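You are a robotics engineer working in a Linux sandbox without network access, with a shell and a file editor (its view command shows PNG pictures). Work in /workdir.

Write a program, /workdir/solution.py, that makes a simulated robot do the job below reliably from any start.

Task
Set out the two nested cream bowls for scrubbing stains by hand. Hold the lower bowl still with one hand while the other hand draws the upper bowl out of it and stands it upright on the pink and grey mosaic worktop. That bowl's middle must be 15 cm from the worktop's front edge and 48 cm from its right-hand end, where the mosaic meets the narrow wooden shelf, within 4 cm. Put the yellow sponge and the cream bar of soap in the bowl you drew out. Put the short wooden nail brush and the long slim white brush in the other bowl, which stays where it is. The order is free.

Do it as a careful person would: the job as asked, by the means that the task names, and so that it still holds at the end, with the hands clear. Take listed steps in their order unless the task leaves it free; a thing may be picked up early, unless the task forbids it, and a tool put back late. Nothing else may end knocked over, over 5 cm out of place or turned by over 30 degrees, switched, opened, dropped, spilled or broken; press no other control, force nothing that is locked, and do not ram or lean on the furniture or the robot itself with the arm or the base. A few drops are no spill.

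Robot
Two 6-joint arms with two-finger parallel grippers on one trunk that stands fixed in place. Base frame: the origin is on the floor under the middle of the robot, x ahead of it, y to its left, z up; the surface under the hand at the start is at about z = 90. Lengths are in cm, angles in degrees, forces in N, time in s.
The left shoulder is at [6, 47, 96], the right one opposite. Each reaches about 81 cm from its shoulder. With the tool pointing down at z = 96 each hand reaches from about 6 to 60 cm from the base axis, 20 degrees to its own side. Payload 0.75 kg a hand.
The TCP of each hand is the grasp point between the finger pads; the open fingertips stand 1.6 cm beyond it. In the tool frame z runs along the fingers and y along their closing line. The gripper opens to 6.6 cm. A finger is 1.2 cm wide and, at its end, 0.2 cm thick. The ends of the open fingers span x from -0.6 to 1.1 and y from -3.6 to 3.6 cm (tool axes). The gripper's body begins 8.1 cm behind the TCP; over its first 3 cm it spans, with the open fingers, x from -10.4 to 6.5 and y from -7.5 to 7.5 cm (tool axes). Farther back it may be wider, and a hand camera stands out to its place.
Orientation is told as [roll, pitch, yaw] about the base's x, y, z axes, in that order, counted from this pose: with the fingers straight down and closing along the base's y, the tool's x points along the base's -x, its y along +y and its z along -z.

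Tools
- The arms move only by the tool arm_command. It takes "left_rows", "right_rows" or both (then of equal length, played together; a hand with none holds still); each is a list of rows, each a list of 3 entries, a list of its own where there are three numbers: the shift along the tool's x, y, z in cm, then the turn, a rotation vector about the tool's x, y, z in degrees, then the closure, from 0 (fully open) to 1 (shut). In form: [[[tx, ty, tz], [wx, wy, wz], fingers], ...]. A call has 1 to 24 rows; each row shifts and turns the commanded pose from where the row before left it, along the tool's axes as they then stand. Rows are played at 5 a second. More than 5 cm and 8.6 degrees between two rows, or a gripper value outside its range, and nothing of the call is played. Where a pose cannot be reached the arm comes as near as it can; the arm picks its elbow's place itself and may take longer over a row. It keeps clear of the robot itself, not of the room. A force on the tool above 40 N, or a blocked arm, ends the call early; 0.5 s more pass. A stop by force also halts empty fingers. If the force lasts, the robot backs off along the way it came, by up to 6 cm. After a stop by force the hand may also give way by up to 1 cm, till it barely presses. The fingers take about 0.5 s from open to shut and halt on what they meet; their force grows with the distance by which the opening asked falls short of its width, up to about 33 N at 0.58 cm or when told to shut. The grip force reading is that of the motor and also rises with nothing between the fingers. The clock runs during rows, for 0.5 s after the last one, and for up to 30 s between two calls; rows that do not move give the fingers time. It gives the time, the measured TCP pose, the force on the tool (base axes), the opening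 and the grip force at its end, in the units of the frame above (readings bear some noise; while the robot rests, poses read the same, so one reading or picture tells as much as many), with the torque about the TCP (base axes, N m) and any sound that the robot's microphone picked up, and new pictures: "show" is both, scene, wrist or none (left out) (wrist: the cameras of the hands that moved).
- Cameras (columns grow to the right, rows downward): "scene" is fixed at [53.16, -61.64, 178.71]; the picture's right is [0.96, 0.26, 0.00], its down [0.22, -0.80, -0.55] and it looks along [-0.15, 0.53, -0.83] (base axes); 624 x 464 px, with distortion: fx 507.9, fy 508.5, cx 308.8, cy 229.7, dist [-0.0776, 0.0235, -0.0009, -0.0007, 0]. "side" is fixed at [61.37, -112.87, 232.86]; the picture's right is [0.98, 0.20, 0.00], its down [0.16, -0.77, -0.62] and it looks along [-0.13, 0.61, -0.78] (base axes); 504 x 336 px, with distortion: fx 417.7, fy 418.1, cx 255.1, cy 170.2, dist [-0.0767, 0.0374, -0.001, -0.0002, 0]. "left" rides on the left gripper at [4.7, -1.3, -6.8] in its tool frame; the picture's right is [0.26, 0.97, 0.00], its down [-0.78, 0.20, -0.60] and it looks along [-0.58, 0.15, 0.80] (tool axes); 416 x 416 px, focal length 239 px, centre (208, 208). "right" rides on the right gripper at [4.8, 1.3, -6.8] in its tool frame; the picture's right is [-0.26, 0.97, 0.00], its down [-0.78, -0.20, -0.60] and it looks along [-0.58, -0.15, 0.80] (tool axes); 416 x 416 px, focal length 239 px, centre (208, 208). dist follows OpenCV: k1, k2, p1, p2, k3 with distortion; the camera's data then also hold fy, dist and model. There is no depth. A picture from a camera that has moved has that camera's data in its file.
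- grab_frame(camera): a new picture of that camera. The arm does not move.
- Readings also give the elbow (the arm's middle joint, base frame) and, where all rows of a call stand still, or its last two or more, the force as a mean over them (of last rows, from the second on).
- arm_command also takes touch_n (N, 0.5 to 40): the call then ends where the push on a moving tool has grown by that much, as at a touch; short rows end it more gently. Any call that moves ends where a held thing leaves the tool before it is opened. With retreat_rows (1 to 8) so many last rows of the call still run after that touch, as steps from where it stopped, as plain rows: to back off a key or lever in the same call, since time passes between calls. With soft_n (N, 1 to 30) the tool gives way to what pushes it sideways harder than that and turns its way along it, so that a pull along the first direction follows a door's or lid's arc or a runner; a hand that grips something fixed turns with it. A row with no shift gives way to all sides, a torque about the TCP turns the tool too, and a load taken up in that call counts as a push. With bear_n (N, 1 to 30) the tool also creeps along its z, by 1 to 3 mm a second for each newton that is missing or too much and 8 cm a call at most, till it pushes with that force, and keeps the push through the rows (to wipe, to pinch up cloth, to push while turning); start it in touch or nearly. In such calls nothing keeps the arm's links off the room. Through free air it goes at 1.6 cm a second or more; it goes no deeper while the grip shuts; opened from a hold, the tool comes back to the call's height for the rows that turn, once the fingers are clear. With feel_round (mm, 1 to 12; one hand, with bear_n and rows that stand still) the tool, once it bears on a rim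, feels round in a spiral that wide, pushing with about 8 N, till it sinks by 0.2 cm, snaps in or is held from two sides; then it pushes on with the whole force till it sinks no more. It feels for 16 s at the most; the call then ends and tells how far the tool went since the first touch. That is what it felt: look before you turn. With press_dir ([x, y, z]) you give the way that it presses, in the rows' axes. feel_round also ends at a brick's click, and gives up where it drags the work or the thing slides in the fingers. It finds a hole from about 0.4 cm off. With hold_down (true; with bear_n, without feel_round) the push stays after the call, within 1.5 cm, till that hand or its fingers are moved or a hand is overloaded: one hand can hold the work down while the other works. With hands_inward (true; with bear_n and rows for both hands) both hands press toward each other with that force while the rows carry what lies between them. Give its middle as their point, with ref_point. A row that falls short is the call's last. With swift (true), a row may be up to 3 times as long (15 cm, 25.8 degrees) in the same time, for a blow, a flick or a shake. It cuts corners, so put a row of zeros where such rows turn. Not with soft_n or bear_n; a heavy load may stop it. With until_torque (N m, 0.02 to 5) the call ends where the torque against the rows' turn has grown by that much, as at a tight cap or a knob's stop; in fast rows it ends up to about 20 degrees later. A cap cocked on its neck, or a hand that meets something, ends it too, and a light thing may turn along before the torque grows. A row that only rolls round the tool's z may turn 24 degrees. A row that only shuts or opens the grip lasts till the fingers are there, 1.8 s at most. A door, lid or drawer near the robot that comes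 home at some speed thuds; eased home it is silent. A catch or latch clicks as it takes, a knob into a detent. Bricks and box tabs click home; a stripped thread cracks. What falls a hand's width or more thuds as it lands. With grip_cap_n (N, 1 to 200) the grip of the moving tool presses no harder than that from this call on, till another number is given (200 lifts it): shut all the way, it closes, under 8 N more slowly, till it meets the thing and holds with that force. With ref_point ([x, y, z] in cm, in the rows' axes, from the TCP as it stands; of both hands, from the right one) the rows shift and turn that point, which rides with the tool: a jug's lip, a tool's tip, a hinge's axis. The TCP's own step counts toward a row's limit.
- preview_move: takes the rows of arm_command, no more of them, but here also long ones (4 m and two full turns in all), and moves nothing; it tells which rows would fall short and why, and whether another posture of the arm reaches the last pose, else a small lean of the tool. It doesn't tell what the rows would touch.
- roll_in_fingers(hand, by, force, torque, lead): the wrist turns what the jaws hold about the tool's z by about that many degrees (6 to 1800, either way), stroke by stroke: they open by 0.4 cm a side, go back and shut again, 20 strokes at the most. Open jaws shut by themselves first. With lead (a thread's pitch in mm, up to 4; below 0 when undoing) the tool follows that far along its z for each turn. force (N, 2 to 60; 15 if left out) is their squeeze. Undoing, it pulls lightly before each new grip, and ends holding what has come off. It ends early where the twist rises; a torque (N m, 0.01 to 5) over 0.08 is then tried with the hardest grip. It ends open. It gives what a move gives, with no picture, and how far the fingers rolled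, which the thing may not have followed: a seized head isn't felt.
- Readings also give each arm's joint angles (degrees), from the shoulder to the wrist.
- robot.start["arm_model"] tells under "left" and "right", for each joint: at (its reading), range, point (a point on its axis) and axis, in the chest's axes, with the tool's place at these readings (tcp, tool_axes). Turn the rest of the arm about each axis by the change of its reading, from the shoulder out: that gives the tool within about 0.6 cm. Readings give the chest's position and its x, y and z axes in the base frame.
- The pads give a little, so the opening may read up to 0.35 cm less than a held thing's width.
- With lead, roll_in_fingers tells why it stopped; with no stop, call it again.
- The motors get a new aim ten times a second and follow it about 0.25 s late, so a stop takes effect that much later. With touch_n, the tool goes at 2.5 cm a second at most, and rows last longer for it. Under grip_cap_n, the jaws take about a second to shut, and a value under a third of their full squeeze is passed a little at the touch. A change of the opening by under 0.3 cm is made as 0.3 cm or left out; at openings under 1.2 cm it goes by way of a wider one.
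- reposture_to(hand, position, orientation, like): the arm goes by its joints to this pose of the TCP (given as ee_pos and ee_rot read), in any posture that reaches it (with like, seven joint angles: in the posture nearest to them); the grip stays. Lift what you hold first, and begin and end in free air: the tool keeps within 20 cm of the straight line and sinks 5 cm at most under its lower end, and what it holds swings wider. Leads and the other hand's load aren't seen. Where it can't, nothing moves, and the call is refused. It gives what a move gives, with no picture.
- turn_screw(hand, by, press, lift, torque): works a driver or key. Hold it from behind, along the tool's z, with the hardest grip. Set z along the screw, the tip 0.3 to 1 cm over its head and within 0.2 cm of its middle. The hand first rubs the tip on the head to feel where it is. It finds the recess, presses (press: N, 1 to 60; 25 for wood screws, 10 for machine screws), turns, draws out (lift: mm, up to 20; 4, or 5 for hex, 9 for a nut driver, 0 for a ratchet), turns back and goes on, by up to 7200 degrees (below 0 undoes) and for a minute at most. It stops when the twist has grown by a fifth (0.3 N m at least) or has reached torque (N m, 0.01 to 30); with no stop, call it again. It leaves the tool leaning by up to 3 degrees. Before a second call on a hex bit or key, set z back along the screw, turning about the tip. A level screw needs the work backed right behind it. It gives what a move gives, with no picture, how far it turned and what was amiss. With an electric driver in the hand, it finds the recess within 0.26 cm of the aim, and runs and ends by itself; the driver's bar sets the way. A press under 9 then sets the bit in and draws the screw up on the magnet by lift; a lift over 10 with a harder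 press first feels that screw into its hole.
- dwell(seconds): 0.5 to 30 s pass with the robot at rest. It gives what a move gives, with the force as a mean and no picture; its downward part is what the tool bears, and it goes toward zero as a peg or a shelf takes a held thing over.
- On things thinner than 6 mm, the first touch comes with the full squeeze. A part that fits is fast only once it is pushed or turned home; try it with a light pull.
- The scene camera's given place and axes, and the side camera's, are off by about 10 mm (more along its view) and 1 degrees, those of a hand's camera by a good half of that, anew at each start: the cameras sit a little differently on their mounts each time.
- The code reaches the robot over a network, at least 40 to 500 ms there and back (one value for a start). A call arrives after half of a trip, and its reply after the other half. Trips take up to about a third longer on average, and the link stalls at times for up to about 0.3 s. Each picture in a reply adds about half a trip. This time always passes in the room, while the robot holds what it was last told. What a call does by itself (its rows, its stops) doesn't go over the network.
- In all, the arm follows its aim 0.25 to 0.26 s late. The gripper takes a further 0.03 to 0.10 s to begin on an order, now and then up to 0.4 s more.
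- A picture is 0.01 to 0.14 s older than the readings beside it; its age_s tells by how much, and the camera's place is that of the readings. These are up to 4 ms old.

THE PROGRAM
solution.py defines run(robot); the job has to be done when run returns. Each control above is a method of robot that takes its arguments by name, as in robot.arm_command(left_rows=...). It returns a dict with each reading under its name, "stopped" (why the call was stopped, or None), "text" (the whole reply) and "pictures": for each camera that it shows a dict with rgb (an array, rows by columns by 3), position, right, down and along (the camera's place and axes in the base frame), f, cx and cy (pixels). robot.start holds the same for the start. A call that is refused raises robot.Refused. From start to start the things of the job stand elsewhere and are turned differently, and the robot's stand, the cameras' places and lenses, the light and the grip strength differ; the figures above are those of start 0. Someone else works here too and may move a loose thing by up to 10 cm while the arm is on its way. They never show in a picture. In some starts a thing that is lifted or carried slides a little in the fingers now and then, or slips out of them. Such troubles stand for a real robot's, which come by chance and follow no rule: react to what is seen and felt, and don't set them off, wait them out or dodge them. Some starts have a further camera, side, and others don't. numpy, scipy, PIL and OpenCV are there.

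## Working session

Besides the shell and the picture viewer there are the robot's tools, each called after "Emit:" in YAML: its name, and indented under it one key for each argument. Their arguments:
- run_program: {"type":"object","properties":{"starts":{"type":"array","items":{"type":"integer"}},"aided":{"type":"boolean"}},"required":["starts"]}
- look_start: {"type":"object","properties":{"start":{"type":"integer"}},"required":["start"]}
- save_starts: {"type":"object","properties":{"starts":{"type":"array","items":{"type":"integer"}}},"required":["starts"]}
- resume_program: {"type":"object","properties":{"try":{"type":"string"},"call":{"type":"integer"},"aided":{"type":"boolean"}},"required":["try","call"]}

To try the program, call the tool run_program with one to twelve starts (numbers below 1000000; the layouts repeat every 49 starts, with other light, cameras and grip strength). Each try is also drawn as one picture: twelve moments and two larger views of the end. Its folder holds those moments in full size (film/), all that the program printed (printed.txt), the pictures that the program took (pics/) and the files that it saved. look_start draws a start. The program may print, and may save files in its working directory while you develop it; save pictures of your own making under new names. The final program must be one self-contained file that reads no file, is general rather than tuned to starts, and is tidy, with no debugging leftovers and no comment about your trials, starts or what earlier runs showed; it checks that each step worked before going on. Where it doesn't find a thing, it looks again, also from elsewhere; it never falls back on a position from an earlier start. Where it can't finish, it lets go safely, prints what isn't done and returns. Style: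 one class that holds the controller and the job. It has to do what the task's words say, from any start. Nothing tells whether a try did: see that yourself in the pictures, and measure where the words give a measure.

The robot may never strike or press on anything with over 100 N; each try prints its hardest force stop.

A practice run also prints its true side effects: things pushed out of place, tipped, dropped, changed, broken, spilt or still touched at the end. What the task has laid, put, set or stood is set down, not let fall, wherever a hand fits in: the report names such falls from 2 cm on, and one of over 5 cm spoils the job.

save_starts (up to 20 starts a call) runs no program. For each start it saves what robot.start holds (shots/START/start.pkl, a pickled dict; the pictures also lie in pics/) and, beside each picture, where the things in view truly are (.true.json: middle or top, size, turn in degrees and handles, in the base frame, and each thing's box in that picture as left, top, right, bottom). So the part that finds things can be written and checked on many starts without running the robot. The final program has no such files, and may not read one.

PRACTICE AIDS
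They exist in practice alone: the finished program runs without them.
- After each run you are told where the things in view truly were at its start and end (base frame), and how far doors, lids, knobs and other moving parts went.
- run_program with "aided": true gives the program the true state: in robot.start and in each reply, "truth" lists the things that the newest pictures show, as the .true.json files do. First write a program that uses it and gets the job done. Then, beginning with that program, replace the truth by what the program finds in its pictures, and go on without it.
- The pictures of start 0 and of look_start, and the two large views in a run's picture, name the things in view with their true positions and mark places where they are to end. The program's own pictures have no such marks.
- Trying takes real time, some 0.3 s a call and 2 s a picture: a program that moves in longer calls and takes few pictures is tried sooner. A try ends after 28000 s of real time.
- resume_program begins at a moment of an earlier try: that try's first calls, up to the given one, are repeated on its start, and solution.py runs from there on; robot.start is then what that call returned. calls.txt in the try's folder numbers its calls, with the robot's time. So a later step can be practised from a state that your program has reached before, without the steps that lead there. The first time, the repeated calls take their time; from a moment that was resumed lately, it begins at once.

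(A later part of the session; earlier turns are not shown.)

```bash
cd /workdir && cat src/g_job.py
```

```text
    # ------------------------------------------------------------ the loose things

    def reach_for(self, hand, name, grasp):
        """Bring the open fingers round a thing, watching it on the way. False if it moves or they don't get there."""
        planned = inverse(self.things[name])
        at, above = composed(planned, grasp.pose), composed(planned, grasp.above)
        way, depth = above[0] - at[0], SIZES[name][2] - GRIPS[name].tip_height

        def over(gap):
            """The pose on the way down at which the fingertips are this far above the thing's top."""
            return composed(self.things[name], (at[0] + way * (depth + gap) / way[2], at[1]))

        place, axes = grasp.above
        aside = place + 3 * unit(axes[:, 0] * [1, 1, 0]) * (self.strain(hand, place + 3 * axes[:, 0], axes) < 0.8)
        self.move(hand, (aside, axes))
        views = self.locate(hand)
        if not (views and self.watch(name, views, either_way=True)):
            return False
        self.move(hand, composed(self.things[name], above), over(1.6), width=grasp.opening, step=1.5)
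        return (self.settle(hand, *over(1.1), 0.3) and self.watch(name, self.look(hand), either_way=False)
                and self.settle(hand, *over(0.4), 0.15) and self.settle(hand, *over(-depth), 0.2, step=0.7))

    def shut_on(self, hand, name):
        """Shut the fingers as firmly as suits a thing. False if it isn't between them."""
        self.set_fingers(hand, 0, rest=5, grip_cap_n=GRIPS[name].force)
        self.load[hand] = name
        return self.holding(hand)

    def feels_right(self, hand, name):
        """Whether the thing in the fingers is as wide as usual, or as the last time. Else it has just been tipped
        over, and has to be taken anew as it lies now."""
        expected = np.array([GRIPS[name].width, self.widths.get(name, np.inf)])
        self.widths[name] = self.width(hand)
        return abs(expected - self.width(hand)).min() < 1.3

    def take(self, hand, name, grasp):
        """Pick a thing up. False if it has moved or got away."""
        planned = inverse(self.things[name])
        reached = self.reach_for(hand, name, grasp)
        if reached and self.shut_on(hand, name) and self.feels_right(hand, name):
            at, above = (composed(self.things[name], composed(planned, pose)) for pose in (grasp.pose, grasp.above))
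            self.grip[hand] = grasp.grip
            self.move(hand, between(at, above, 2), above, step=1.2)
        else:
            self.failures.append(grasp.pose)
        taken = self.grip[hand] is not None and self.holding(hand)
        if reached and not taken:
            self.let_go(hand, grasp.opening)
        return taken

    def lay(self, hand, name, spots, bowl):
        """Set the thing in the hand down on the best of the spots, unless it gets away."""
        release = self.release(hand, name, self.grip[hand], spots())
        self.move(hand, release.above, step=2)
        if bowl and self.holding(hand):
            searches = (self.recognise(bowl, views, self.things[bowl][0]) for views in self.sightings())
            if not (self.watch_bowl(bowl, self.locate(hand)) or any(searches)):
                raise RuntimeError(f'the {bowl} was not found')
        if bowl and self.holding(hand):
            release = self.release(hand, name, self.grip[hand], spots())
            self.move(hand, release.above, step=2)
        if self.holding(hand):
            self.move(hand, between(release.pose, release.above, 3.6), step=1.2)
            self.settle(hand, *between(release.pose, release.above, 2.8), 0.2, step=0.7)
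        for _ in range(3):
            self.lower(hand, between(release.pose, release.above, -0.2)[0])
            self.let_go(hand, release.opening)
            self.move(hand, release.above, step=1.2)
            # A thing that has jammed between the open fingers comes along; shutting them tells.
            if not self.shut_on(hand, name):
                break
        self.let_go(hand, FULL_WIDTH)

    def can_make_room(self, name):
        """Whether the upper bowl stands close by a thing and has a better place to go to."""
        place = self.things['upper bowl'][0]
        return (not self.nested and distance(name, self.things[name], place) < RIM_RADIUS + 2.5
                and np.linalg.norm(self.choose_goal() - place) > 1)

    def bring(self, name, bowl=None):
        """One attempt to put a thing into a bowl, or else out of the way."""
        def spots():
            return self.spots_in(bowl, name) if bowl else self.spots_aside(name)

        hand = ERRANDS[name][0]
        grasp = self.choose_grasp(hand, name, spots())
        if (grasp is None or grasp.cost > 12) and self.can_make_room(name):
            self.move_upper_bowl()
            return
        if grasp is None:
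            raise RuntimeError(f'there is no way to take the {name}')
        taken = self.take(hand, name, grasp)
        if taken:
            self.lay(hand, name, spots, bowl)
        if taken and bowl:
            self.check_arrival(hand, name, bowl)
        else:
            self.review()

    # ------------------------------------------------------------ the job

    def undone(self):
        """The things that are not yet where they belong."""
        stands = ('upper bowl' in self.things and not self.nested
                  and np.linalg.norm(self.things['upper bowl'][0] - GOAL) < 3.2)
        return ([] if stands else ['upper bowl']) + [name for name in ERRANDS if name not in self.holder]

    def attempt(self, name):
        """One step toward having a thing in its place: to look for it, to bring it, or to clear that place."""
        if name in self.lost:
            self.lost.remove(name)
            self.review()
        elif name in ERRANDS:
            self.bring(name, ERRANDS[name][1])
        elif np.linalg.norm(self.choose_goal() - GOAL) > 2.8:
            loose = [name for name in SIZES if name in self.things and name not in self.holder]
            self.bring(min(loose, key=lambda name: distance(name, self.things[name], GOAL)))
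        else:
            self.move_upper_bowl()

    def free_hands(self):
        """Set down what the hands hold, and take them clear."""
        for hand in HANDS:
            if self.grip[hand]:
                height = placed(SKINS[self.load[hand]], self.things[self.load[hand]])[:, 2].min()
                self.lower(hand, self.pose(hand)[0] - height * UP)
            if self.load[hand]:
                self.let_go(hand, min(self.width(hand) + 1.5, FULL_WIDTH))
                self.withdraw(hand, 3)
            self.park(hand)

    def work(self):
        """Go on while something is undone and has attempts left. Nothing goes into the bowls while they are nested."""
        self.set_up()
        self.survey()
        attempts = dict.fromkeys(['upper bowl', *ERRANDS], 0)
        while True:
            names = [name for name in (['upper bowl'] if self.nested else self.undone()) if attempts[name] < ATTEMPTS]
            if not names:
                return
            attempts[names[0]] += 1
            try:
                self.attempt(names[0])
            except (RuntimeError, ValueError, self.robot.Refused) as trouble:
                print(f'Looking again: {trouble}')
                attempts[names[0]] += 1
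                self.free_hands()
                self.review(bowls_handled=names[0] == 'upper bowl')

    def run(self):
        """Do the job. However that ends, leave the hands empty and clear, and tell what is not done."""
        try:
            self.work()
        except Exception as trouble:
            print(f'Giving up: {trouble}')
        if self.aim:
            self.free_hands()
        for name in self.undone():
            where = f'in the {ERRANDS[name][1]}' if name in ERRANDS else 'in its place'
            print(f'Not done: the {name} is not {where}')


def run(robot):
    Job(robot).run()
```

```bash
cd /workdir && cat src/d2_see.py
```

```text
    # ------------------------------------------------------------ keeping track of the things

    def fixed_views(self):
        views = [make_view(self.picture(name), *pose) for name, pose in self.fixed.items()]
        return [add_colours({**view, 'hidden': np.zeros(view['rgb'].shape[:2], bool)}) for view in views]

    def look_from(self, hand, lookout):
        self.park(hand, lookout)
        return self.look(hand, afresh=True)

    def sightings(self, views=()):
        """Ever more views of the worktop, as the free hands go from one lookout to the next."""
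        views = list(views)
        for lookouts in zip(*LOOKOUTS.values()):
            for hand, lookout in zip(HANDS, lookouts):
                if not self.load[hand]:
                    views += self.look_from(hand, lookout)
            yield views + self.fixed_views()

    def covers(self, *without):
        """The parts of all things but these and what lies in them."""
        return [part for name, pose in self.things.items() if not {name, self.holder.get(name)} & set(without)
                for part in parts_at(name, *pose)]

    def fit_stack(self, views, place, slid=(0, 0), play=0.02):
        """Update the nested bowls from their outline near this place. The upper one has slid aside by about slid."""
        def pose_of(numbers):
            return [(np.r_[numbers[:2] + share * numbers[2:], 0], np.eye(3)) for share in (0, 1)]

        numbers, share, _ = fit_outline(views, 'stack', pose_of, [*place[:2], *slid], [1, 1, play, play],
                                        self.covers(*BOWLS))
        if share > 0.4:
            (lower, axes), (upper, _) = pose_of(numbers)
            self.things.update({'lower bowl': (lower, axes), 'upper bowl': (upper + NEST * UP, axes)})
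        return share > 0.4

    def fit_thing(self, name, views, place, yaw, **options):
        """Update a thing on the worktop from its outline near this place and yaw. What lies in it goes with it."""
        place, yaw, share = fit_lying(views, name, place, yaw, self.covers(name), **options)
        if share < 0.4:
            return False
        was, was_axes = self.things.get(name, (place, np.eye(3)))
        if name not in LOPSIDED and heading(yaw) @ was_axes[:, 0] < 0:
            yaw += 180
        self.things[name] = place, turn(UP * yaw)
        self.holder.pop(name, None)
        for content in self.holder:
            if self.holder[content] == name:
                self.things[content] = self.things[content][0] + place - was, self.things[content][1]
        return True

    def recognise(self, name, views, near=None):
        """Update a thing that these views show on the worktop, or near a given place. False if they don't."""
        if name in BOWLS and self.nested:
            score, place, _ = search(views, 'stack', self.covers(*BOWLS), near)
            return score > 0.35 and self.fit_stack(views, place)
        score, place, yaw = search(views, name, self.covers(name), near)
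        slides = np.arange(-4.5, 5, 1.5) if name == 'white brush' else (0,)
        return score > (0.45 if name in self.holder else 0.3) and self.fit_thing(name, views, place, yaw, slides=slides)

    def recognise_bowls(self, views, disturbed):
        """Update the bowls. If the upper one has just been handled, they may be either nested or apart."""
        near = self.things['lower bowl'][0] if 'lower bowl' in self.things else None
        if disturbed:
            covers = self.covers(*BOWLS)
            _, place, _ = search(views, 'lower bowl', covers, near)
            as_stack, as_bowl = (fit_lying(views, kind, place, 0, covers)[2] for kind in ('stack', 'lower bowl'))
            self.nested = as_stack > as_bowl
            self.things.pop('upper bowl', None)
        return self.recognise('lower bowl', views, near) and (self.nested or self.recognise('upper bowl', views))

    def review(self, views=(), bowls_handled=False):
        """Find everything anew after a step. What shows nowhere, and isn't in a bowl, is lost."""
        missing = set(SIZES)
        for views in self.sightings(views):
            if self.recognise_bowls(views, bowls_handled and not self.holder):
                found = {name for name in SIZES if name in missing and self.recognise(name, views)}
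                missing -= found | set(self.holder)
                if missing <= self.lost:
                    break
        else:
            if not self.recognise_bowls(views, False):
                raise RuntimeError('the bowls were not found standing upright')
        self.lost = missing - set(self.holder)
        for name in self.lost:
            self.things.pop(name, None)

    def note_arrival(self, name, bowl, pose):
        """The thing has come to rest in the bowl, about at the pose it had in the hand. It may have tipped a little."""
        def unlike(spot):
            return np.linalg.norm(np.r_[(spot[0] - pose[0])[:2], turn_vector(spot[1] @ pose[1].T) / 10])

        place, axes = min((spot for _, spot in self.spots_in(bowl, name)), key=unlike)
        self.things[name], self.holder[name] = (place + 0.4 * UP, axes), bowl
        self.lost.discard(name)

    def check_arrival(self, hand, name, bowl):
        """After a thing has left the hand: it is in the bowl if the hand's camera shows it there, or if it left
        over the bowl and shows nowhere else."""
        pose, middle = self.things[name], self.things[bowl][0]
        over = np.linalg.norm((pose[0] - middle)[:2]) < RIM_RADIUS
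        if over and any(shows_in_bowl(view, name, pose, middle) for view in self.look(hand)):
            self.note_arrival(name, bowl, pose)
        self.review()
        if over and name in self.lost:
            self.note_arrival(name, bowl, pose)

    def watch_bowl(self, name, views, play=0.02):
        """Update a bowl from a hand's views, or else from the fixed cameras. False if it isn't where it was."""
        views = views or self.fixed_views()
        if not self.nested:
            return self.fit_thing(name, views, self.things[name][0], 0)
        lower, upper = (self.things[bowl][0] for bowl in BOWLS)
        return self.fit_stack(views, lower, (upper - lower)[:2], play)

    def watch(self, name, views, either_way):
        """Update a loose thing from a hand's views, or else from the fixed cameras. False if it has moved."""
        was, was_axes = self.things[name]
        if not self.fit_thing(name, views or self.fixed_views(), was, turn_vector(was_axes)[2], either_way=either_way):
            return False
        place, axes = self.things[name]
        along, across, _ = (place - was) @ axes
        return np.hypot(along / 1.6, across / 1.2) < 1 and axes[:, 0] @ was_axes[:, 0] > np.cos(np.radians(10))

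    def survey(self):
        """Learn where the hands truly are, and find all the things."""
        views = []
        for hand in HANDS:
            seen = []
            for lookout in LOOKOUTS[hand][1:]:
                if not seen or self.mount_fit[hand] < 0.85:
                    seen += self.look_from(hand, lookout)
            if not seen:
                raise RuntimeError(f"the {hand} hand's camera doesn't show the worktop")
            views += seen
        self.review(views)
```

```bash
cd /workdir && cat src/d_control.py
```

```text
# ---------------------------------------------------------------- the controller

HANDS = ('left', 'right')
DOWN = np.diag([-1.0, 1.0, -1.0])
FULL_WIDTH, ROW_SHIFT, ROW_TURN = 6.6, 4.9, 8.5
# How far friction makes the shoulder and the elbow trail their commands, in degrees, and how far the shoulder
# sags for each cm that the elbow stands out.
FRICTION, SAG = np.array([0.97, 0.2]), 0.05
# Directions in which a hand's camera sees past the fingers.
SIGHT_LINES = np.vstack([box_points(np.linspace(-0.75, 0.75, 6), [-0.75, -0.5, -0.25], [1]),
                         box_points([-0.75, 0, 0.75], [0], [1]), box_points([0], [0.25, 0.5, 0.75], [1])])

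# Where the hands look from: the fingertips' place, the outward lean and the yaw from the arm's direction.
LOOKOUTS = {'left': [((8, 58, 21), 0, 0), ((7, 60, 19), -15, 30), ((18, 62, 18), 5, -60), ((12, 46, 21), 0, 40)],
            'right': [((5, 4, 20), 0, 0), ((2, 8, 19), -15, -15), ((18, 4, 18), 0, 50), ((10, 22, 21), 0, -50)]}
HOLD_TILT = 42
ATTEMPTS = 7
GOAL = np.array([15.0, 48.0, 0.0])
# Which hand brings each thing to which bowl, in this order.
ERRANDS = {'soap': ('left', 'upper bowl'), 'sponge': ('left', 'upper bowl'),
           'nail brush': ('right', 'lower bowl'), 'white brush': ('right', 'lower bowl')}
# How each thing is taken: the heights of the grip's middle and of the fingertips, the openings to come down with,
# the places along the thing, the force, the thing's width under it, and the opening to let go with.
Grip = namedtuple('Grip', 'height tip_height openings offsets force width release')
GRIPS = {'sponge': Grip(1.6, 0.5, (6.6,), (0.6, -0.6, 1.8, -1.8, 3.0), 6, 4.8, 6.6),
         'soap': Grip(1.1, 0.35, (6.6, 5.8), (0, -1, 1), 12, 4.6, 5.4),
         'nail brush': Grip(2.4, 0.9, (6.6, 5.8, 4.8), (0, -1.2, 1.2), 10, 3.5, 5.0),
         'white brush': Grip(1.5, 0.3, (4.0, 3.0, 2.3), (-1.5, -2.7, 0, 1.5), 15, 1.2, 2.0)}
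# How each thing may lie in a bowl: its slopes, its distances from the bowl's middle, what such distance costs beside
# height, and how much both matter. The long brush has to lean on the rim, head down beside the short one.
LAYINGS = {'sponge': ((0, -12, 12), (0,), 0.2, 1), 'soap': ((0, -12, 12), (0,), 0.2, 1),
           'nail brush': ((0, -12, 12), (-0.8, 0.8), 0.2, 1),
           'white brush': ((17, 20, 23), (-2.6, -2, -1.3, 0, 1.3, 2, 2.6), 0.15, 8)}

# pose and above are the hand's poses at the thing and at the safe height; grip is the hand's pose in the thing's frame.
Grasp = namedtuple('Grasp', 'cost pose opening grip above')
Release = namedtuple('Release', 'cost pose opening spot above')


def attitude(lean, yaw):
    """Tool axes: pointing down and turned by yaw, then tilted so that the fingers point along the
    horizontal vector lean, by its length in degrees."""
    return turn(np.cross(lean, UP)) @ turn(UP * yaw) @ DOWN


def lean_and_yaw(axes, about):
    """The inverse of attitude, with the yaw within half a turn of about."""
    flat = axes[:, 2] * [1, 1, 0]
    lean = flat / max(np.linalg.norm(flat), 1e-9) * np.degrees(np.arctan2(np.linalg.norm(flat), -axes[2, 2]))
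    upright = turn(np.cross(lean, UP)).T @ axes @ DOWN
    yaw = np.degrees(np.arctan2(upright[1, 0], upright[0, 0]))
    return lean, (yaw - about + 180) % 360 - 180 + about


class Job:
    """Poses are in the worktop's frame: from the mosaic's front right corner, x to the back, y to the left."""

    def __init__(self, robot):
        self.robot = robot
        self.reply = robot.start
        self.origin, self.axes = np.zeros(3), np.eye(3)
        self.aim, self.sent, self.lead = {}, {}, {}
        self.closure = dict.fromkeys(HANDS, 0.0)
        self.offset = {hand: np.zeros(3) for hand in HANDS}
        self.skew = {hand: np.zeros(3) for hand in HANDS}
        self.mount, self.mount_fit = {}, dict.fromkeys(HANDS, -1.0)
        self.mount_views = {hand: [] for hand in HANDS}
        self.fixed = {}
        self.shoulder, self.links = {}, {}
        self.things, self.holder, self.nested = {}, {}, True
        self.lost, self.failures, self.widths = set(), [], {}
        self.load, self.grip = dict.fromkeys(HANDS), dict.fromkeys(HANDS)

    # ------------------------------------------------------------ where the hands are

    def read(self, hand):
        """The fingertips' pose as the motors tell it."""
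        axes = Rotation.from_euler('xyz', self.reply[hand + '_ee_rot'], degrees=True).as_matrix() @ DOWN
        place = np.array(self.reply[hand + '_ee_pos']) + axes @ TIP
        return (place - self.origin) @ self.axes, self.axes.T @ axes

    def width(self, hand):
        return self.reply[hand + '_gripper_width']

    def wrist(self, hand, place, axes):
        """From the shoulder to the wrist."""
        return place - axes @ (TIP + UP * self.links[hand][2]) - self.shoulder[hand]

    def skew_axes(self, hand, place, axes):
        """The directions in which the joints' play turns the hand: two level ones and the tool's own."""
        out = unit(self.wrist(hand, place, axes) * [1, 1, 0])
        return np.column_stack([out, np.cross(UP, out), axes[:, 2]])

    def pose(self, hand):
        """The fingertips' pose, corrected by what the hand's camera last showed."""
        place, axes = self.read(hand)
        return place + self.offset[hand], turn(self.skew_axes(hand, place, axes) @ self.skew[hand]) @ axes

    def as_read(self, hand, place, axes):
        """The reading at which the hand truly has this pose."""
        return place - self.offset[hand], turn(-self.skew_axes(hand, place, axes) @ self.skew[hand]) @ axes

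    def arm(self, hand, place, axes):
        """For a pose as read: from the shoulder to the elbow, from there to the wrist, and the joints' axis."""
        upper, fore, _ = self.links[hand]
        wrist = self.wrist(hand, place, axes)
        reach, side = np.linalg.norm(wrist), unit(np.cross(UP, wrist))
        rise = np.arccos(np.clip((upper ** 2 + reach ** 2 - fore ** 2) / (2 * upper * reach), -1, 1))
        elbow = upper * (np.cos(rise) * wrist + np.sin(rise) * np.cross(wrist, side)) / reach
        return elbow, wrist - elbow, side

    def strain(self, hand, place, axes):
        """How awkward a true pose is for the arm: 0 at ease, 1 near the limit of its reach or of its wrist."""
        elbow, forearm, side = self.arm(hand, *self.as_read(hand, place, axes))
        spare = self.links[hand][:2].sum() - np.linalg.norm(elbow + forearm)
        hinge = np.cross(forearm, axes[:, 2])
        bend = np.degrees(np.arctan2(np.linalg.norm(hinge), forearm @ axes[:, 2])) * np.sign(hinge @ side)
        roll = np.degrees(np.arctan2(hinge @ axes[:, 0], hinge @ axes[:, 1]))
        return max(0, (5 - spare) / 4, (38 - bend) / 18, (bend - 105) / 16, (abs(roll) - 120) / 35)

    def facing(self, hand, place):
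        """The direction from the hand's shoulder to a place, in degrees."""
        x, y, _ = place - self.shoulder[hand]
        return np.degrees(np.arctan2(y, x))

    # ------------------------------------------------------------ moving

    def take_aim(self, hand):
        """The robot has set its commanded pose to the measured one."""
        place, axes = self.aim[hand] = self.read(hand)
        self.sent[hand], self.lead[hand] = (place - axes @ TIP, axes), np.zeros(2)

    def row_to(self, hand, place, axes):
        """The row that moves the aim here. The shoulder and the elbow are led on against their friction."""
        wrist = self.wrist(hand, place, axes)
        place = place - unit(wrist) * max(0, np.linalg.norm(wrist) + 0.8 - self.links[hand][:2].sum())
        arms = [self.arm(hand, *pose) for pose in (self.aim[hand], (place, axes))]
        slopes = np.array([[np.arcsin(-unit(link)[2]) for link in arm[:2]] for arm in arms])
        shoulder, forearm = np.degrees(slopes[1] - slopes[0])
        self.lead[hand] = np.clip(self.lead[hand] + 6 * np.array([shoulder, forearm - shoulder]), -FRICTION, FRICTION)
        self.aim[hand] = place, axes
        elbow, _, side = arms[1]
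        sag = SAG * elbow @ np.cross(side, UP)
        for pivot, lead in ((elbow, self.lead[hand][1]), (0, self.lead[hand][0] - sag)):
            swing, pivot = turn(side * lead), self.shoulder[hand] + pivot
            place, axes = pivot + swing @ (place - pivot), swing @ axes
        shift, swing = composed(inverse(self.sent[hand]), (place - axes @ TIP, axes))
        shift, swing = limited(shift, ROW_SHIFT), limited(turn_vector(swing), ROW_TURN)
        self.sent[hand] = composed(self.sent[hand], (shift, turn(swing)))
        return [shift.tolist(), swing.tolist(), self.closure[hand]]

    def rows_to(self, hand, goal, goal_axes, step):
        start, axes = self.aim[hand]
        lean, yaw = lean_and_yaw(axes, self.facing(hand, start))
        goal_lean, goal_yaw = lean_and_yaw(goal_axes, self.facing(hand, goal))
        swing = np.hypot(np.linalg.norm(goal_lean - lean), goal_yaw - yaw)
        count = int(max(np.linalg.norm(goal - start) / step, swing / min(6.0, 3 * step + 1))) + 1
        return [self.row_to(hand, start + share * (goal - start),
                            attitude(lean + share * (goal_lean - lean), yaw + share * (goal_yaw - yaw)))
                for share in np.arange(1, count + 1) / count]

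    def play(self, hand, path, step=3.0, width=None, rest=0, **options):
        """Take the aim through poses as the motors tell them. False if the robot stopped early."""
        if width is not None:
            self.closure[hand] = float(np.clip(1 - width / FULL_WIDTH, 0, 1))
        rows = [row for pose in path for row in self.rows_to(hand, *pose, step)]
        rows += [[[0, 0, 0], [0, 0, 0], self.closure[hand]]] * rest
        for first in range(0, len(rows), 24):
            self.reply = self.robot.arm_command(**{hand + '_rows': rows[first:first + 24]}, **options)
            stopped = bool(self.reply['stopped']) or 'out of reach' in self.reply['text']
            if stopped:
                self.take_aim(hand)
                if not self.reply['stopped']:
                    self.row_to(hand, *self.aim[hand])
                break
        if self.grip[hand]:
            self.things[self.load[hand]] = composed(self.pose(hand), inverse(self.grip[hand]))
        if stopped and f'({hand} hand): the held thing left' in self.reply['text']:
            self.load[hand] = self.grip[hand] = None
        return not stopped

    def move(self, hand, *poses, **options):
        """Go through these true poses."""
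        return self.play(hand, [self.as_read(hand, *pose) for pose in poses], **options)

    def nudge(self, hand, place, axes, **options):
        """Go to a true pose nearby, allowing for the lag that the hand has now."""
        now, now_axes = self.pose(hand)
        aim, aim_axes = self.aim[hand]
        return self.play(hand, [(aim + place - now, axes @ now_axes.T @ aim_axes)], **options)

    def shift(self, hand, by, **options):
        place, axes = self.pose(hand)
        return self.nudge(hand, place + by, axes, **options)

    def lag(self, hand):
        return self.read(hand)[0] - self.aim[hand][0]

    def settle(self, hand, place, axes, tolerance=0.15, step=1.5):
        """Go to a true pose and work off the lag of the soft joints. False if something is in the way."""
        for attempt in range(9):
            if np.linalg.norm(place - self.pose(hand)[0]) < tolerance + 0.04 * max(0, attempt - 1):
                return True
            if not self.nudge(hand, place, axes, step=step, rest=1) or np.linalg.norm(self.lag(hand)) > 1.9:
                return False
        return np.linalg.norm(place - self.pose(hand)[0]) < 0.6

    def set_fingers(self, hand, width, rest=2, **options):
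        self.play(hand, [], width=width, rest=rest + 1, **options)

    def holding(self, hand):
        name = self.load[hand]
        return name is not None and self.width(hand) > (0.15 if name in BOWLS else 0.3 * SIZES[name][1])

    def let_go(self, hand, width):
        self.load[hand] = self.grip[hand] = None
        self.set_fingers(hand, width, rest=3)

    def lower(self, hand, end):
        """Go toward a true place in small steps, till what the hand holds comes to rest and the hand falls behind."""
        way, length, least = unit(end - self.pose(hand)[0]), 0.8, np.inf
        while self.holding(hand) and (end - self.pose(hand)[0]) @ way > 0.15:
            place, axes = self.aim[hand]
            if not self.play(hand, [(place + length * way, axes)]):
                return
            behind, length = -self.lag(hand) @ way, 0.4
            least = min(least, behind)
            if behind > least + 0.75:
                self.play(hand, [(place, axes)])
                return

    def withdraw(self, hand, back=0.0):
        """Draw the fingers back along their length, and rise to the safe height."""
        place, axes = self.pose(hand)
        place = place - back * axes[:, 2]
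        rise = self.safe_height() - placed(gripper_points(FULL_WIDTH), (place, axes))[:, 2].min()
        if back or rise > 0.8:
            self.move(hand, (place, axes), (place + max(rise, 0) * UP, axes), step=1.5)

    def park(self, hand, lookout=None):
        """Go to a lookout, or as near to it as is comfortable."""
        place, lean, yaw = lookout or LOOKOUTS[hand][0]
        facing = self.facing(hand, np.array(place))
        for back in range(0, 16):
            pose = place - back * heading(facing), attitude(heading(facing) * (lean + 2 * back), facing + yaw)
            if self.strain(hand, *pose) < 0.7:
                break
        self.withdraw(hand)
        self.move(hand, pose, width=FULL_WIDTH)

    # ------------------------------------------------------------ looking

    def given_view(self, picture):
        axes = np.column_stack([picture['right'], picture['down'], picture['along']])
        return make_view(picture, (np.array(picture['position']) - self.origin) @ self.axes, self.axes.T @ axes)

    def picture(self, camera):
        return self.robot.grab_frame(camera=camera)['pictures'][camera]

    def learn_mount(self, hand, picture):
        """Find where the hand's camera truly sits, from the outline of the open fingers."""
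        (place, axes), view = self.read(hand), self.given_view(picture)
        self.mount_views[hand].append({**view, 'p': (view['p'] - place) @ axes, 'R': axes.T @ view['R']})
        mount, fit = fit_mount(self.mount_views[hand][-3:], self.width(hand))
        if fit > self.mount_fit[hand]:
            self.mount[hand], self.mount_fit[hand] = mount, fit

    def look(self, hand, afresh=False):
        """A list with the view of the hand's camera at its true pose, which also corrects the hand's pose.
        The list is empty if the mosaic isn't recognised. afresh doesn't rely on the earlier corrections."""
        picture = self.picture(hand)
        if afresh and self.mount_fit[hand] < 0.97 and len(self.mount_views[hand]) < 8 and not self.closure[hand]:
            self.learn_mount(hand, picture)
        mount, (place, axes) = self.mount[hand], self.read(hand)
        guess, guess_axes = self.pose(hand)
        view = make_view(picture, guess + guess_axes @ mount['p'], guess_axes @ mount['R'])
        view['hidden'] = finger_mask(mount, self.width(hand))
        view = register(view, view['hidden'] | silhouette(view, self.covers(), 3), 9 if afresh else 4.5)
        if view is None:
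            return []
        true_axes = view['R'] @ mount['R'].T
        true_place = view['p'] - true_axes @ mount['p']
        if np.linalg.norm(true_place - guess) > np.interp(view['agreeing'], [30, 200], [1.2 + 2 * afresh, 4.5]):
            return []
        self.offset[hand] = true_place - place
        self.skew[hand] = np.linalg.solve(self.skew_axes(hand, place, axes), turn_vector(true_axes @ axes.T))
        return [add_colours(view)]

    def locate(self, hand):
        """Look from a new posture. If that fails, learn the hand's pose at places nearby with a freer view."""
        views = self.look(hand)
        if views:
            return views
        place, axes = self.pose(hand)
        raised = place + 4 * UP, axes
        others = [(raised[0] + 9 * heading(azimuth), axes) for azimuth in range(0, 360, 45)]
        others.sort(key=lambda pose: self.effort(hand, *pose) - 8 * self.outlook(hand, *pose))
        for pose in others[:3]:
            self.move(hand, raised, pose, step=2)
            views = self.look(hand) or self.look(hand, afresh=True)
            if views:
                break
        self.move(hand, raised, (place, axes), step=2)
        return self.look(hand) or views

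    def place_camera(self, name, picture):
        """Find a fixed camera's pose over the worktop. The first one also gives the worktop's frame."""
        if not self.fixed:
            self.origin, self.axes = np.zeros(3), np.eye(3)
            self.origin, self.axes = find_worktop(self.given_view(picture), WORKTOP_HEIGHT)
        given = self.given_view(picture)
        view = register(given, np.zeros(given['rgb'].shape[:2], bool), 3)
        if view is None or view['agreeing'] < 200:
            return False
        if not self.fixed:
            yaw = turn_vector(self.axes @ given['R'] @ view['R'].T)[2]
            self.axes = turn(UP * yaw * (abs(yaw) > 3))
            self.origin[:2] = (picture['position'] - self.axes @ view['p'])[:2]
        self.fixed[name] = view['p'], view['R']
        return True

    def set_up(self):
        """Find the worktop in the fixed cameras' pictures, and the arms in its frame."""
        start = self.robot.start
        for name in ('scene', 'side'):
            if name in start['pictures'] and not self.place_camera(name, start['pictures'][name]):
                self.place_camera(name, self.picture(name))
        if not self.fixed:
            raise RuntimeError('the mosaic worktop was not found')
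        chest, chest_axes = np.array(start['chest position']), np.array(start['chest axes'])
        for hand in HANDS:
            model = start['arm_model'][hand]
            joints = np.array([model['point'][1], model['point'][3], model['point'][5], model['tcp']])
            self.shoulder[hand] = (chest + joints[0] @ chest_axes - self.origin) @ self.axes
            self.links[hand] = np.linalg.norm(np.diff(joints, axis=0), axis=1)
            self.take_aim(hand)
```

```bash
cd /workdir && cat src/e_plan.py src/f_draw.py
```

```text
    # ------------------------------------------------------------ planning

    def room(self, points, without=()):
        """The least distance of the points from the things."""
        return min([distance(name, pose, points).min() for name, pose in self.things.items() if name not in without],
                   default=9.0)

    def safe_height(self):
        """At this height hands and loads pass over everything."""
        tops = [placed(SKINS[name], self.things[name])[:, 2].max() for name in self.holder]
        return max([RIM_HEIGHT + NEST * self.nested, *tops]) + 2

    def outlook(self, hand, place, axes):
        """The share of the hand camera's free view that the mosaic fills."""
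        view = {'p': place + axes @ self.mount[hand]['p'], 'R': axes @ self.mount[hand]['R']}
        ground = on_plane(view, SIGHT_LINES)
        free = on_mosaic(ground)
        for name in BOWLS:
            middle = self.things[name][0] + 5 * UP
            free &= np.linalg.norm(on_plane(view, SIGHT_LINES, middle[2]) - middle, axis=1) > RIM_RADIUS
        return free.mean()

    def effort(self, hand, place, axes):
        """What a pose costs for the strain on the arm."""
        strain = self.strain(hand, place, axes)
        return strain ** 2 + 20 * max(0, strain - 0.75) ** 2

    def doubt(self, place, axes):
        """What a pose costs for being like those that have failed."""
        return 3 * sum(np.exp(-np.sum((place - failed) ** 2) / 16 - 4 * np.sum((axes - failed_axes) ** 2))
                       for failed, failed_axes in self.failures)

    def crowding(self, pose, width, without):
        """What it costs that a gripper comes near things or the worktop."""
        points = placed(gripper_points(width), pose)
        room = min(self.room(points, without), points[:, 2].min() + 0.7)
        return 4 * max(0, 0.9 - room) ** 2 + 30 * max(0, 0.25 - room)

    def way_out(self, hand, pose, width, name, held_at):
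        """The cheapest straight way between a hand's pose and the safe height, with or without the thing that
        lies at held_at: its cost and its upper end."""
        place, axes = pose
        load = placed(SKINS[name], held_at)
        rise = self.safe_height() - min(load[:, 2].min(), placed(gripper_points(width), pose)[:, 2].min())
        ways = []
        for share in (0, 0.3, 0.6, 1):
            shift = rise * (UP + share * (axes[:, 2] / axes[2, 2] - UP))
            swept = load + np.arange(1.5 / rise, 1, 0.08)[:, None, None] * shift
            cost = self.effort(hand, place + shift, axes) / 2 + 12 * max(0, 0.7 - self.room(swept, [name])) ** 2
            cost += sum(self.crowding((place + part * shift, axes), width, [name]) for part in (0.2, 0.45)) / 2
            ways.append((cost, (place + shift, axes)))
        return min(ways, key=lambda way: way[0])

    def grasps(self, hand, name):
        """Good ways to take a thing by its long sides, with both fingertips below its top."""
        size, (height, tip_height, openings, offsets, *_) = SIZES[name], GRIPS[name]
        found = []
        for flip, along, across, offset in product((0, 180), range(-60, 61, 10), (0, -8, 8, -16, 16, -24, 24), offsets):
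            middle = np.array([offset, np.interp(offset, *HANDLE.T[:2]) * (name == 'white brush'), height])
            lean = np.array([along, across, 0.0])
            axes = attitude(lean, flip)
            lowest = tip_height + 0.5 * abs(axes[2, 0]) + size[1] / 2 * abs(axes[2, 1])
            bite = (height - lowest) / -axes[2, 2]
            pose = composed(self.things[name], (middle + bite * axes[:, 2], axes))
            cost = (along / 60) ** 2 + (across / 16) ** 2 + ((offset - offsets[0]) / 3) ** 2 + self.effort(hand, *pose)
            if cost < 8 and tip_height + size[1] * abs(axes[2, 1]) < size[2] - 0.3:
                square = attitude(lean * [1, 0, 0], flip)
                found.append(Grasp(cost + 8 * max(0, 0.5 - self.outlook(hand, pose[0] + 4 * UP, pose[1])),
                                   pose, openings[0], (middle + bite * square[:, 2], square), None))
        for grasp in sorted(found, key=lambda grasp: grasp.cost)[:150]:
            extra, opening = min((self.crowding(grasp.pose, opening, [name]) + (openings[0] - opening) / 3, opening)
                                 for opening in openings)
            if grasp.cost + extra < 10:
                way_cost, above = self.way_out(hand, grasp.pose, opening, name, self.things[name])
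                cost = grasp.cost + extra + way_cost + self.doubt(*grasp.pose)
                yield grasp._replace(cost=cost, opening=opening, above=above)

    def resting_height(self, name, points):
        """How far a thing's points have to rise to rest on the others or on the worktop."""
        floor = np.max([top(other, pose, points) for other, pose in self.things.items() if other != name], 0)
        return (floor - points[..., 2]).max(-1)

    def spots_in(self, bowl, name):
        """Poses in which a thing rests in a bowl, each with a cost that grows with its height and with its
        distance from the middle."""
        pitches, sides, centring, weight = LAYINGS[name]
        spots = []
        for yaw, pitch, side in product(range(0, 360, 15), pitches, sides):
            axes = turn(UP * yaw) @ turn([0, pitch, 0])
            middle = axes[:, 2] * SIZES[name][2] / 2
            shifts = box_points(np.arange(-3, 3.1, 0.25), [side], [0]) @ turn(UP * yaw).T
            places = shifts + (self.things[bowl][0] - middle) * [1, 1, 0]
            heights = self.resting_height(name, places[:, None] + SKINS[name] @ axes.T)
            costs = heights + middle[2] + centring * np.linalg.norm(shifts, axis=1)
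            spots.append((costs.min(), (places[costs.argmin()] + UP * heights[costs.argmin()], axes)))
        least = min(cost for cost, _ in spots)
        return [(weight * ((cost - least) ** 2 + cost - least), pose) for cost, pose in spots if cost < least + 1.6]

    def spots_aside(self, name):
        """Free places on the worktop near where a thing was."""
        start, axes = self.things[name]
        spots = []
        for shift, yaw in product(box_points(*[np.arange(-15, 16, 3.0)] * 2, [0]), (0, -40, 40)):
            pose = start * [1, 1, 0] + shift, turn(UP * yaw) @ axes
            points = placed(SKINS[name], pose)
            if (on_mosaic(points, -1).all() and self.room(points, [name]) > 2
                    and np.linalg.norm(points[:, :2] - GOAL[:2], axis=1).min() > RIM_RADIUS + 3):
                spots.append((np.linalg.norm(shift) / 10, pose))
        return spots

    def release(self, hand, name, grip, spots):
        """The best of the spots for a thing in which the hand has the pose grip."""
        width = GRIPS[name].release
        found = []
        for cost, spot in spots:
            pose = composed(spot, grip)
            found.append(Release(cost + self.effort(hand, *pose), pose, width, spot, None))
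        found = sorted(found, key=lambda option: option.cost)[:40]
        found = sorted((option._replace(cost=option.cost + self.crowding(option.pose, width, [name])
                                        + 4 * max(0, 0.4 - self.outlook(hand, option.pose[0] + 8 * UP, option.pose[1])))
                        for option in found), key=lambda option: option.cost)[:6]
        ways = [self.way_out(hand, option.pose, width, name, option.spot) for option in found]
        found = [option._replace(cost=option.cost + cost, above=above) for option, (cost, above) in zip(found, ways)]
        return min(found, key=lambda option: option.cost)

    def choose_grasp(self, hand, name, spots):
        """The grasp with which a thing is best taken and laid on one of the spots."""
        grasps, tried = [], set()
        for grasp in sorted(self.grasps(hand, name), key=lambda grasp: grasp.cost):
            key = tuple(np.r_[grasp.grip[0][0], grasp.grip[1].ravel()].round(1))
            if key not in tried and len(tried) < 16:
                tried.add(key)
                grasps.append(grasp._replace(cost=grasp.cost + self.release(hand, name, grasp.grip, spots).cost))
        return min(grasps, key=lambda grasp: grasp.cost, default=None)

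    # ------------------------------------------------------------ the bowls

    def rim_grasps(self, goal):
        """Ways for the left hand to take the upper bowl by its wall and stand it at the goal."""
        bowl = self.things['upper bowl'][0]
        facing = self.facing('left', bowl)
        for side, tilt, sweep, flip in product(range(-60, 61, 10), (14, 18, 22), range(-36, 37, 12), (-90, 90)):
            out = heading(facing + 180 + side)
            axes = attitude(-out * tilt, facing + 180 + side + flip) @ turn([0, sweep, 0])
            tip = 7.2 * out + 5.9 * UP + axes[:, 2] * (0.95 - 0.5 * abs(axes[2, 0])) / -axes[2, 2]
            cost = (sweep / 25) ** 2 + ((tilt - 14) / 6) ** 2 + self.effort('left', bowl + tip, axes)
            if cost < 8:
                cost += self.effort('left', bowl + tip + 6 * UP, axes) + self.effort('left', goal + tip + 9 * UP, axes)
                cost += 8 * max(0, 0.45 - self.outlook('left', bowl + tip, axes)) + self.doubt(bowl + tip, axes)
                cost += self.crowding((bowl + tip, axes), 2.6, BOWLS if self.nested else ['upper bowl'])
                yield Grasp(cost, (bowl + tip, axes), 2.6, (tip, axes), (bowl + tip - 5 * axes[:, 2], axes))

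    def holds(self):
        """Ways for the right hand to hold the lower bowl's rim: their cost, outward direction and tool axes."""
        bowl = self.things['lower bowl'][0]
        for azimuth, flip in product(range(-170, -49, 10), (-90, 90)):
            out = heading(azimuth)
            axes = attitude(-out * HOLD_TILT, azimuth + flip)
            place = bowl + RIM_RADIUS * out + RIM_HEIGHT * UP
            cost = self.effort('right', place, axes) + self.effort('right', place - 5 * axes[:, 2], axes)
            cost += 8 * max(0, 0.45 - self.outlook('right', place, axes)) + self.doubt(place, axes)
            yield cost, out, axes

    def choose_draw(self, goal):
        """The left hand's grasp and the right hand's hold, as far apart as is comfortable."""
        options = []
        for grasp in sorted(self.rim_grasps(goal), key=lambda grasp: grasp.cost)[:25]:
            left = cKDTree(placed(gripper_points(grasp.opening), grasp.pose))
            for cost, out, axes in sorted(self.holds(), key=lambda hold: hold[0])[:8]:
                place = self.things['lower bowl'][0] + RIM_RADIUS * out + RIM_HEIGHT * UP
                gap = left.query(placed(gripper_points(2.0), (place, axes))[::3])[0].min()
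                cost += grasp.cost + 2 * (1 + out @ unit(grasp.grip[0] * [1, 1, 0])) + max(0, 7 - gap) ** 2 / 2
                options.append((cost, grasp, out, axes))
        if not options:
            raise RuntimeError('the bowls are out of reach')
        return min(options, key=lambda option: option[0])[1:]

    def at_rim(self, hold, radius, height):
        """The right hand's pose with its inner fingertip this far from the lower bowl's middle, at this height."""
        out, axes = hold
        across = axes[:, 1] * np.sign(axes[:, 1] @ out)
        return self.things['lower bowl'][0] + radius * out + height * UP + across * self.width('right') / 2, axes

    def inner_tip(self, hold):
        """The radius and the height of the right hand's inner fingertip."""
        place, axes = self.pose('right')
        tip = place - self.at_rim((hold[0], axes), 0, 0)[0]
        return tip @ hold[0], tip[2]

    def on_rim(self, hold):
        return 6.62 < self.inner_tip(hold)[1] < 7.05

    def press_on_rim(self, hold):
        """Rest the right hand's inner fingertip on the lower bowl's rim, which is felt by its height."""
        radius = 7.28
        for _ in range(5):
            if self.inner_tip(hold)[1] < 7.1:
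                self.shift('right', 0.7 * UP, rest=1)
            self.settle('right', *self.at_rim(hold, radius, 7.3), 0.07)
            for height in (7.0, 6.8, 6.6, 6.5):
                self.nudge('right', *self.at_rim(hold, radius, height), rest=1)
                if height < 6.7 and self.inner_tip(hold)[1] > height + 0.17:
                    break
            reached, height = self.inner_tip(hold)
            if self.on_rim(hold) and reached < radius + 0.17:
                return True
            if not self.on_rim(hold):
                radius = reached + (0.17 if height > RIM_HEIGHT else -0.22)
        return self.on_rim(hold)

    def hold_lower_bowl(self, hold):
        """Slide the upper bowl aside in its play, which uncovers the lower bowl's rim, and press on that."""
        self.load['right'] = 'lower bowl'
        self.set_fingers('right', 1.4)
        self.move('right', self.at_rim(hold, 11, 13))
        views = self.locate('right')
        if not (views and self.watch_bowl('lower bowl', views)
                and self.settle('right', *self.at_rim(hold, 8.7, 8.2), 0.3)
                and self.watch_bowl('lower bowl', self.look('right'))):
            return False
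        self.settle('right', *self.at_rim(hold, 7.7, 7.55))
        self.settle('right', *self.at_rim(hold, 6.7, 7.5), 0.1, step=0.4)
        self.things['upper bowl'] = self.things['lower bowl'][0] + NEST * UP - 0.4 * hold[0], np.eye(3)
        self.settle('right', *self.at_rim(hold, 7.35, 7.45))
        return self.watch_bowl('lower bowl', self.look('right'), 0.1) and self.press_on_rim(hold)

    def grip_upper_bowl(self, grasp):
        """Take the upper bowl's wall deep between the left hand's fingers; less deep if they catch both rims."""
        def back(by):
            tip, axes = grasp.grip
            return self.things['upper bowl'][0] + tip - by * axes[:, 2], axes

        self.move('left', back(7), width=grasp.opening)
        lower = self.things['lower bowl']
        views = self.locate('left')
        if not (views and self.settle('left', *back(3.2), 0.3)
                and self.watch_bowl('upper bowl', self.look('left') or views)):
            return False
        if self.load['right']:
            self.things['lower bowl'] = lower
        for short in (0, 0.4):
            if not (self.settle('left', *back(1.0), 0.2) and self.settle('left', *back(short), 0.1)):
                return False
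            self.set_fingers('left', 0, rest=4, grip_cap_n=200)
            if self.width('left') < 0.7:
                return self.width('left') > 0.15
            self.set_fingers('left', grasp.opening)
        return False

    def tip_upper_bowl(self, hold, angle, rise):
        """Tilt the upper bowl about the far side of the lower one's rim, so that the near side lifts off it."""
        pivot = self.things['lower bowl'][0] - 7.3 * hold[0] + RIM_HEIGHT * UP
        (place, axes), swing = self.pose('left'), turn(np.cross(hold[0], UP) * angle)
        self.nudge('left', pivot + swing @ (place - pivot) + rise * UP, swing @ axes, step=0.4, rest=1)

    def pinch_lower_bowl(self, hold, pressed_at):
        """Ease the upper bowl up till the right hand's inner finger fits in, and take the lower rim between the
        fingers. If that fails, the upper bowl is let down again."""
        if not self.on_rim(hold):
            if not (self.watch_bowl('lower bowl', self.look('right'), 0.1) and self.press_on_rim(hold)):
                return False
            pressed_at = self.inner_tip(hold)[0]
        start = self.pose('left')
        self.tip_upper_bowl(hold, 12, 1.3)
        # Where the bowl has given way, the finger on its rim has gone along.
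        place, axes = self.things['lower bowl']
        self.things['lower bowl'] = place + min(self.inner_tip(hold)[0] - pressed_at, 0) * hold[0], axes
        for depth in (6.5, 6.2):
            if self.width('left') < 0.15:
                return False
            self.settle('right', *self.at_rim(hold, self.inner_tip(hold)[0], 7.3), 0.2)
            self.settle('right', *self.at_rim(hold, depth, 7.25), 0.2)
            self.settle('right', *self.at_rim(hold, depth, 6.55), 0.17)
            if self.inner_tip(hold)[1] < 6.72:
                self.set_fingers('right', 0, rest=4, grip_cap_n=6)
                if 0.3 < self.width('right') < 1.2:
                    return True
                self.set_fingers('right', 1.4)
                break
        self.withdraw('right', 3)
        self.move('left', start, step=0.4)
        return False

    def choose_goal(self):
        """The place for the upper bowl: near the goal, with room for the fingers at the things around it."""
        others = [placed(SKINS[name], pose) for name, pose in self.things.items()
                  if 'upper bowl' not in (name, self.holder.get(name))]
        places = GOAL + box_points(*[np.arange(-12, 12.1, 0.4)] * 2, [0])
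        places = places[on_mosaic(places, -5)]
        room = cKDTree(np.vstack(others)[:, :2]).query(places[:, :2])[0] - RIM_RADIUS
        off = np.linalg.norm(places - GOAL, axis=1)
        cost = off ** 2 / 4 + 3 * np.maximum(off - 1.8, 0) + np.maximum(5.5 - room, 0) ** 2 / 2 + 1000 * (room < 0.2)
        return places[cost.argmin()]

    def carry_bowl(self, grasp):
        """Lift the upper bowl clear and stand it at the goal. The hand tilts against the bowl's droop."""
        tip, axes = grasp.grip
        against = np.cross(UP, unit(tip * [1, 1, 0]))

        def over(place, height, droop=5.0):
            return place * [1, 1, 0] + tip + height * UP, turn(against * droop) @ axes

        start = self.things['upper bowl'][0]
        height = RIM_HEIGHT + 2.2 if self.nested else 4.5
        self.load['left'], self.grip['left'] = 'upper bowl', over(np.zeros(3), 0)
        if not (self.move('left', over(start, height), step=0.4) and self.holding('left')):
            self.lower('left', start + tip)
            return
        self.nested = False
        views = self.fixed_views()
        for name in ('sponge', 'soap'):
            if name in self.things and name not in self.holder:
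                self.recognise(name, views, self.things[name][0])
        goal = self.choose_goal()
        self.move('left', over(goal, height), over(goal, 4), step=1.5)
        if self.holding('left'):
            self.look('left')
            if self.settle('left', *over(goal, 1.5), 0.3, step=0.8):
                self.settle('left', *over(goal, 0, 2.5), 0.15, step=0.4)

    def move_upper_bowl(self):
        """One attempt to bring the upper bowl to the goal, with the lower one held while they are nested."""
        goal = self.choose_goal()
        if self.nested:
            grasp, *hold = self.choose_draw(goal)
            held, pressed_at = self.hold_lower_bowl(hold), self.inner_tip(hold)[0]
            taken = held and self.grip_upper_bowl(grasp)
            held = held and (not taken or self.pinch_lower_bowl(hold, pressed_at))
        else:
            grasp = min(self.rim_grasps(goal), key=lambda option: option.cost)
            held, taken = True, self.grip_upper_bowl(grasp)
        if held and taken:
            self.carry_bowl(grasp)
        else:
            self.failures.append(grasp.pose if held else self.at_rim(hold, RIM_RADIUS, RIM_HEIGHT))
        for hand, width in (('left', grasp.opening), ('right', 1.6)):
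            if self.width(hand) < FULL_WIDTH - 1:
                self.let_go(hand, width)
                self.withdraw(hand, 4)
        self.review(bowls_handled=True)
```

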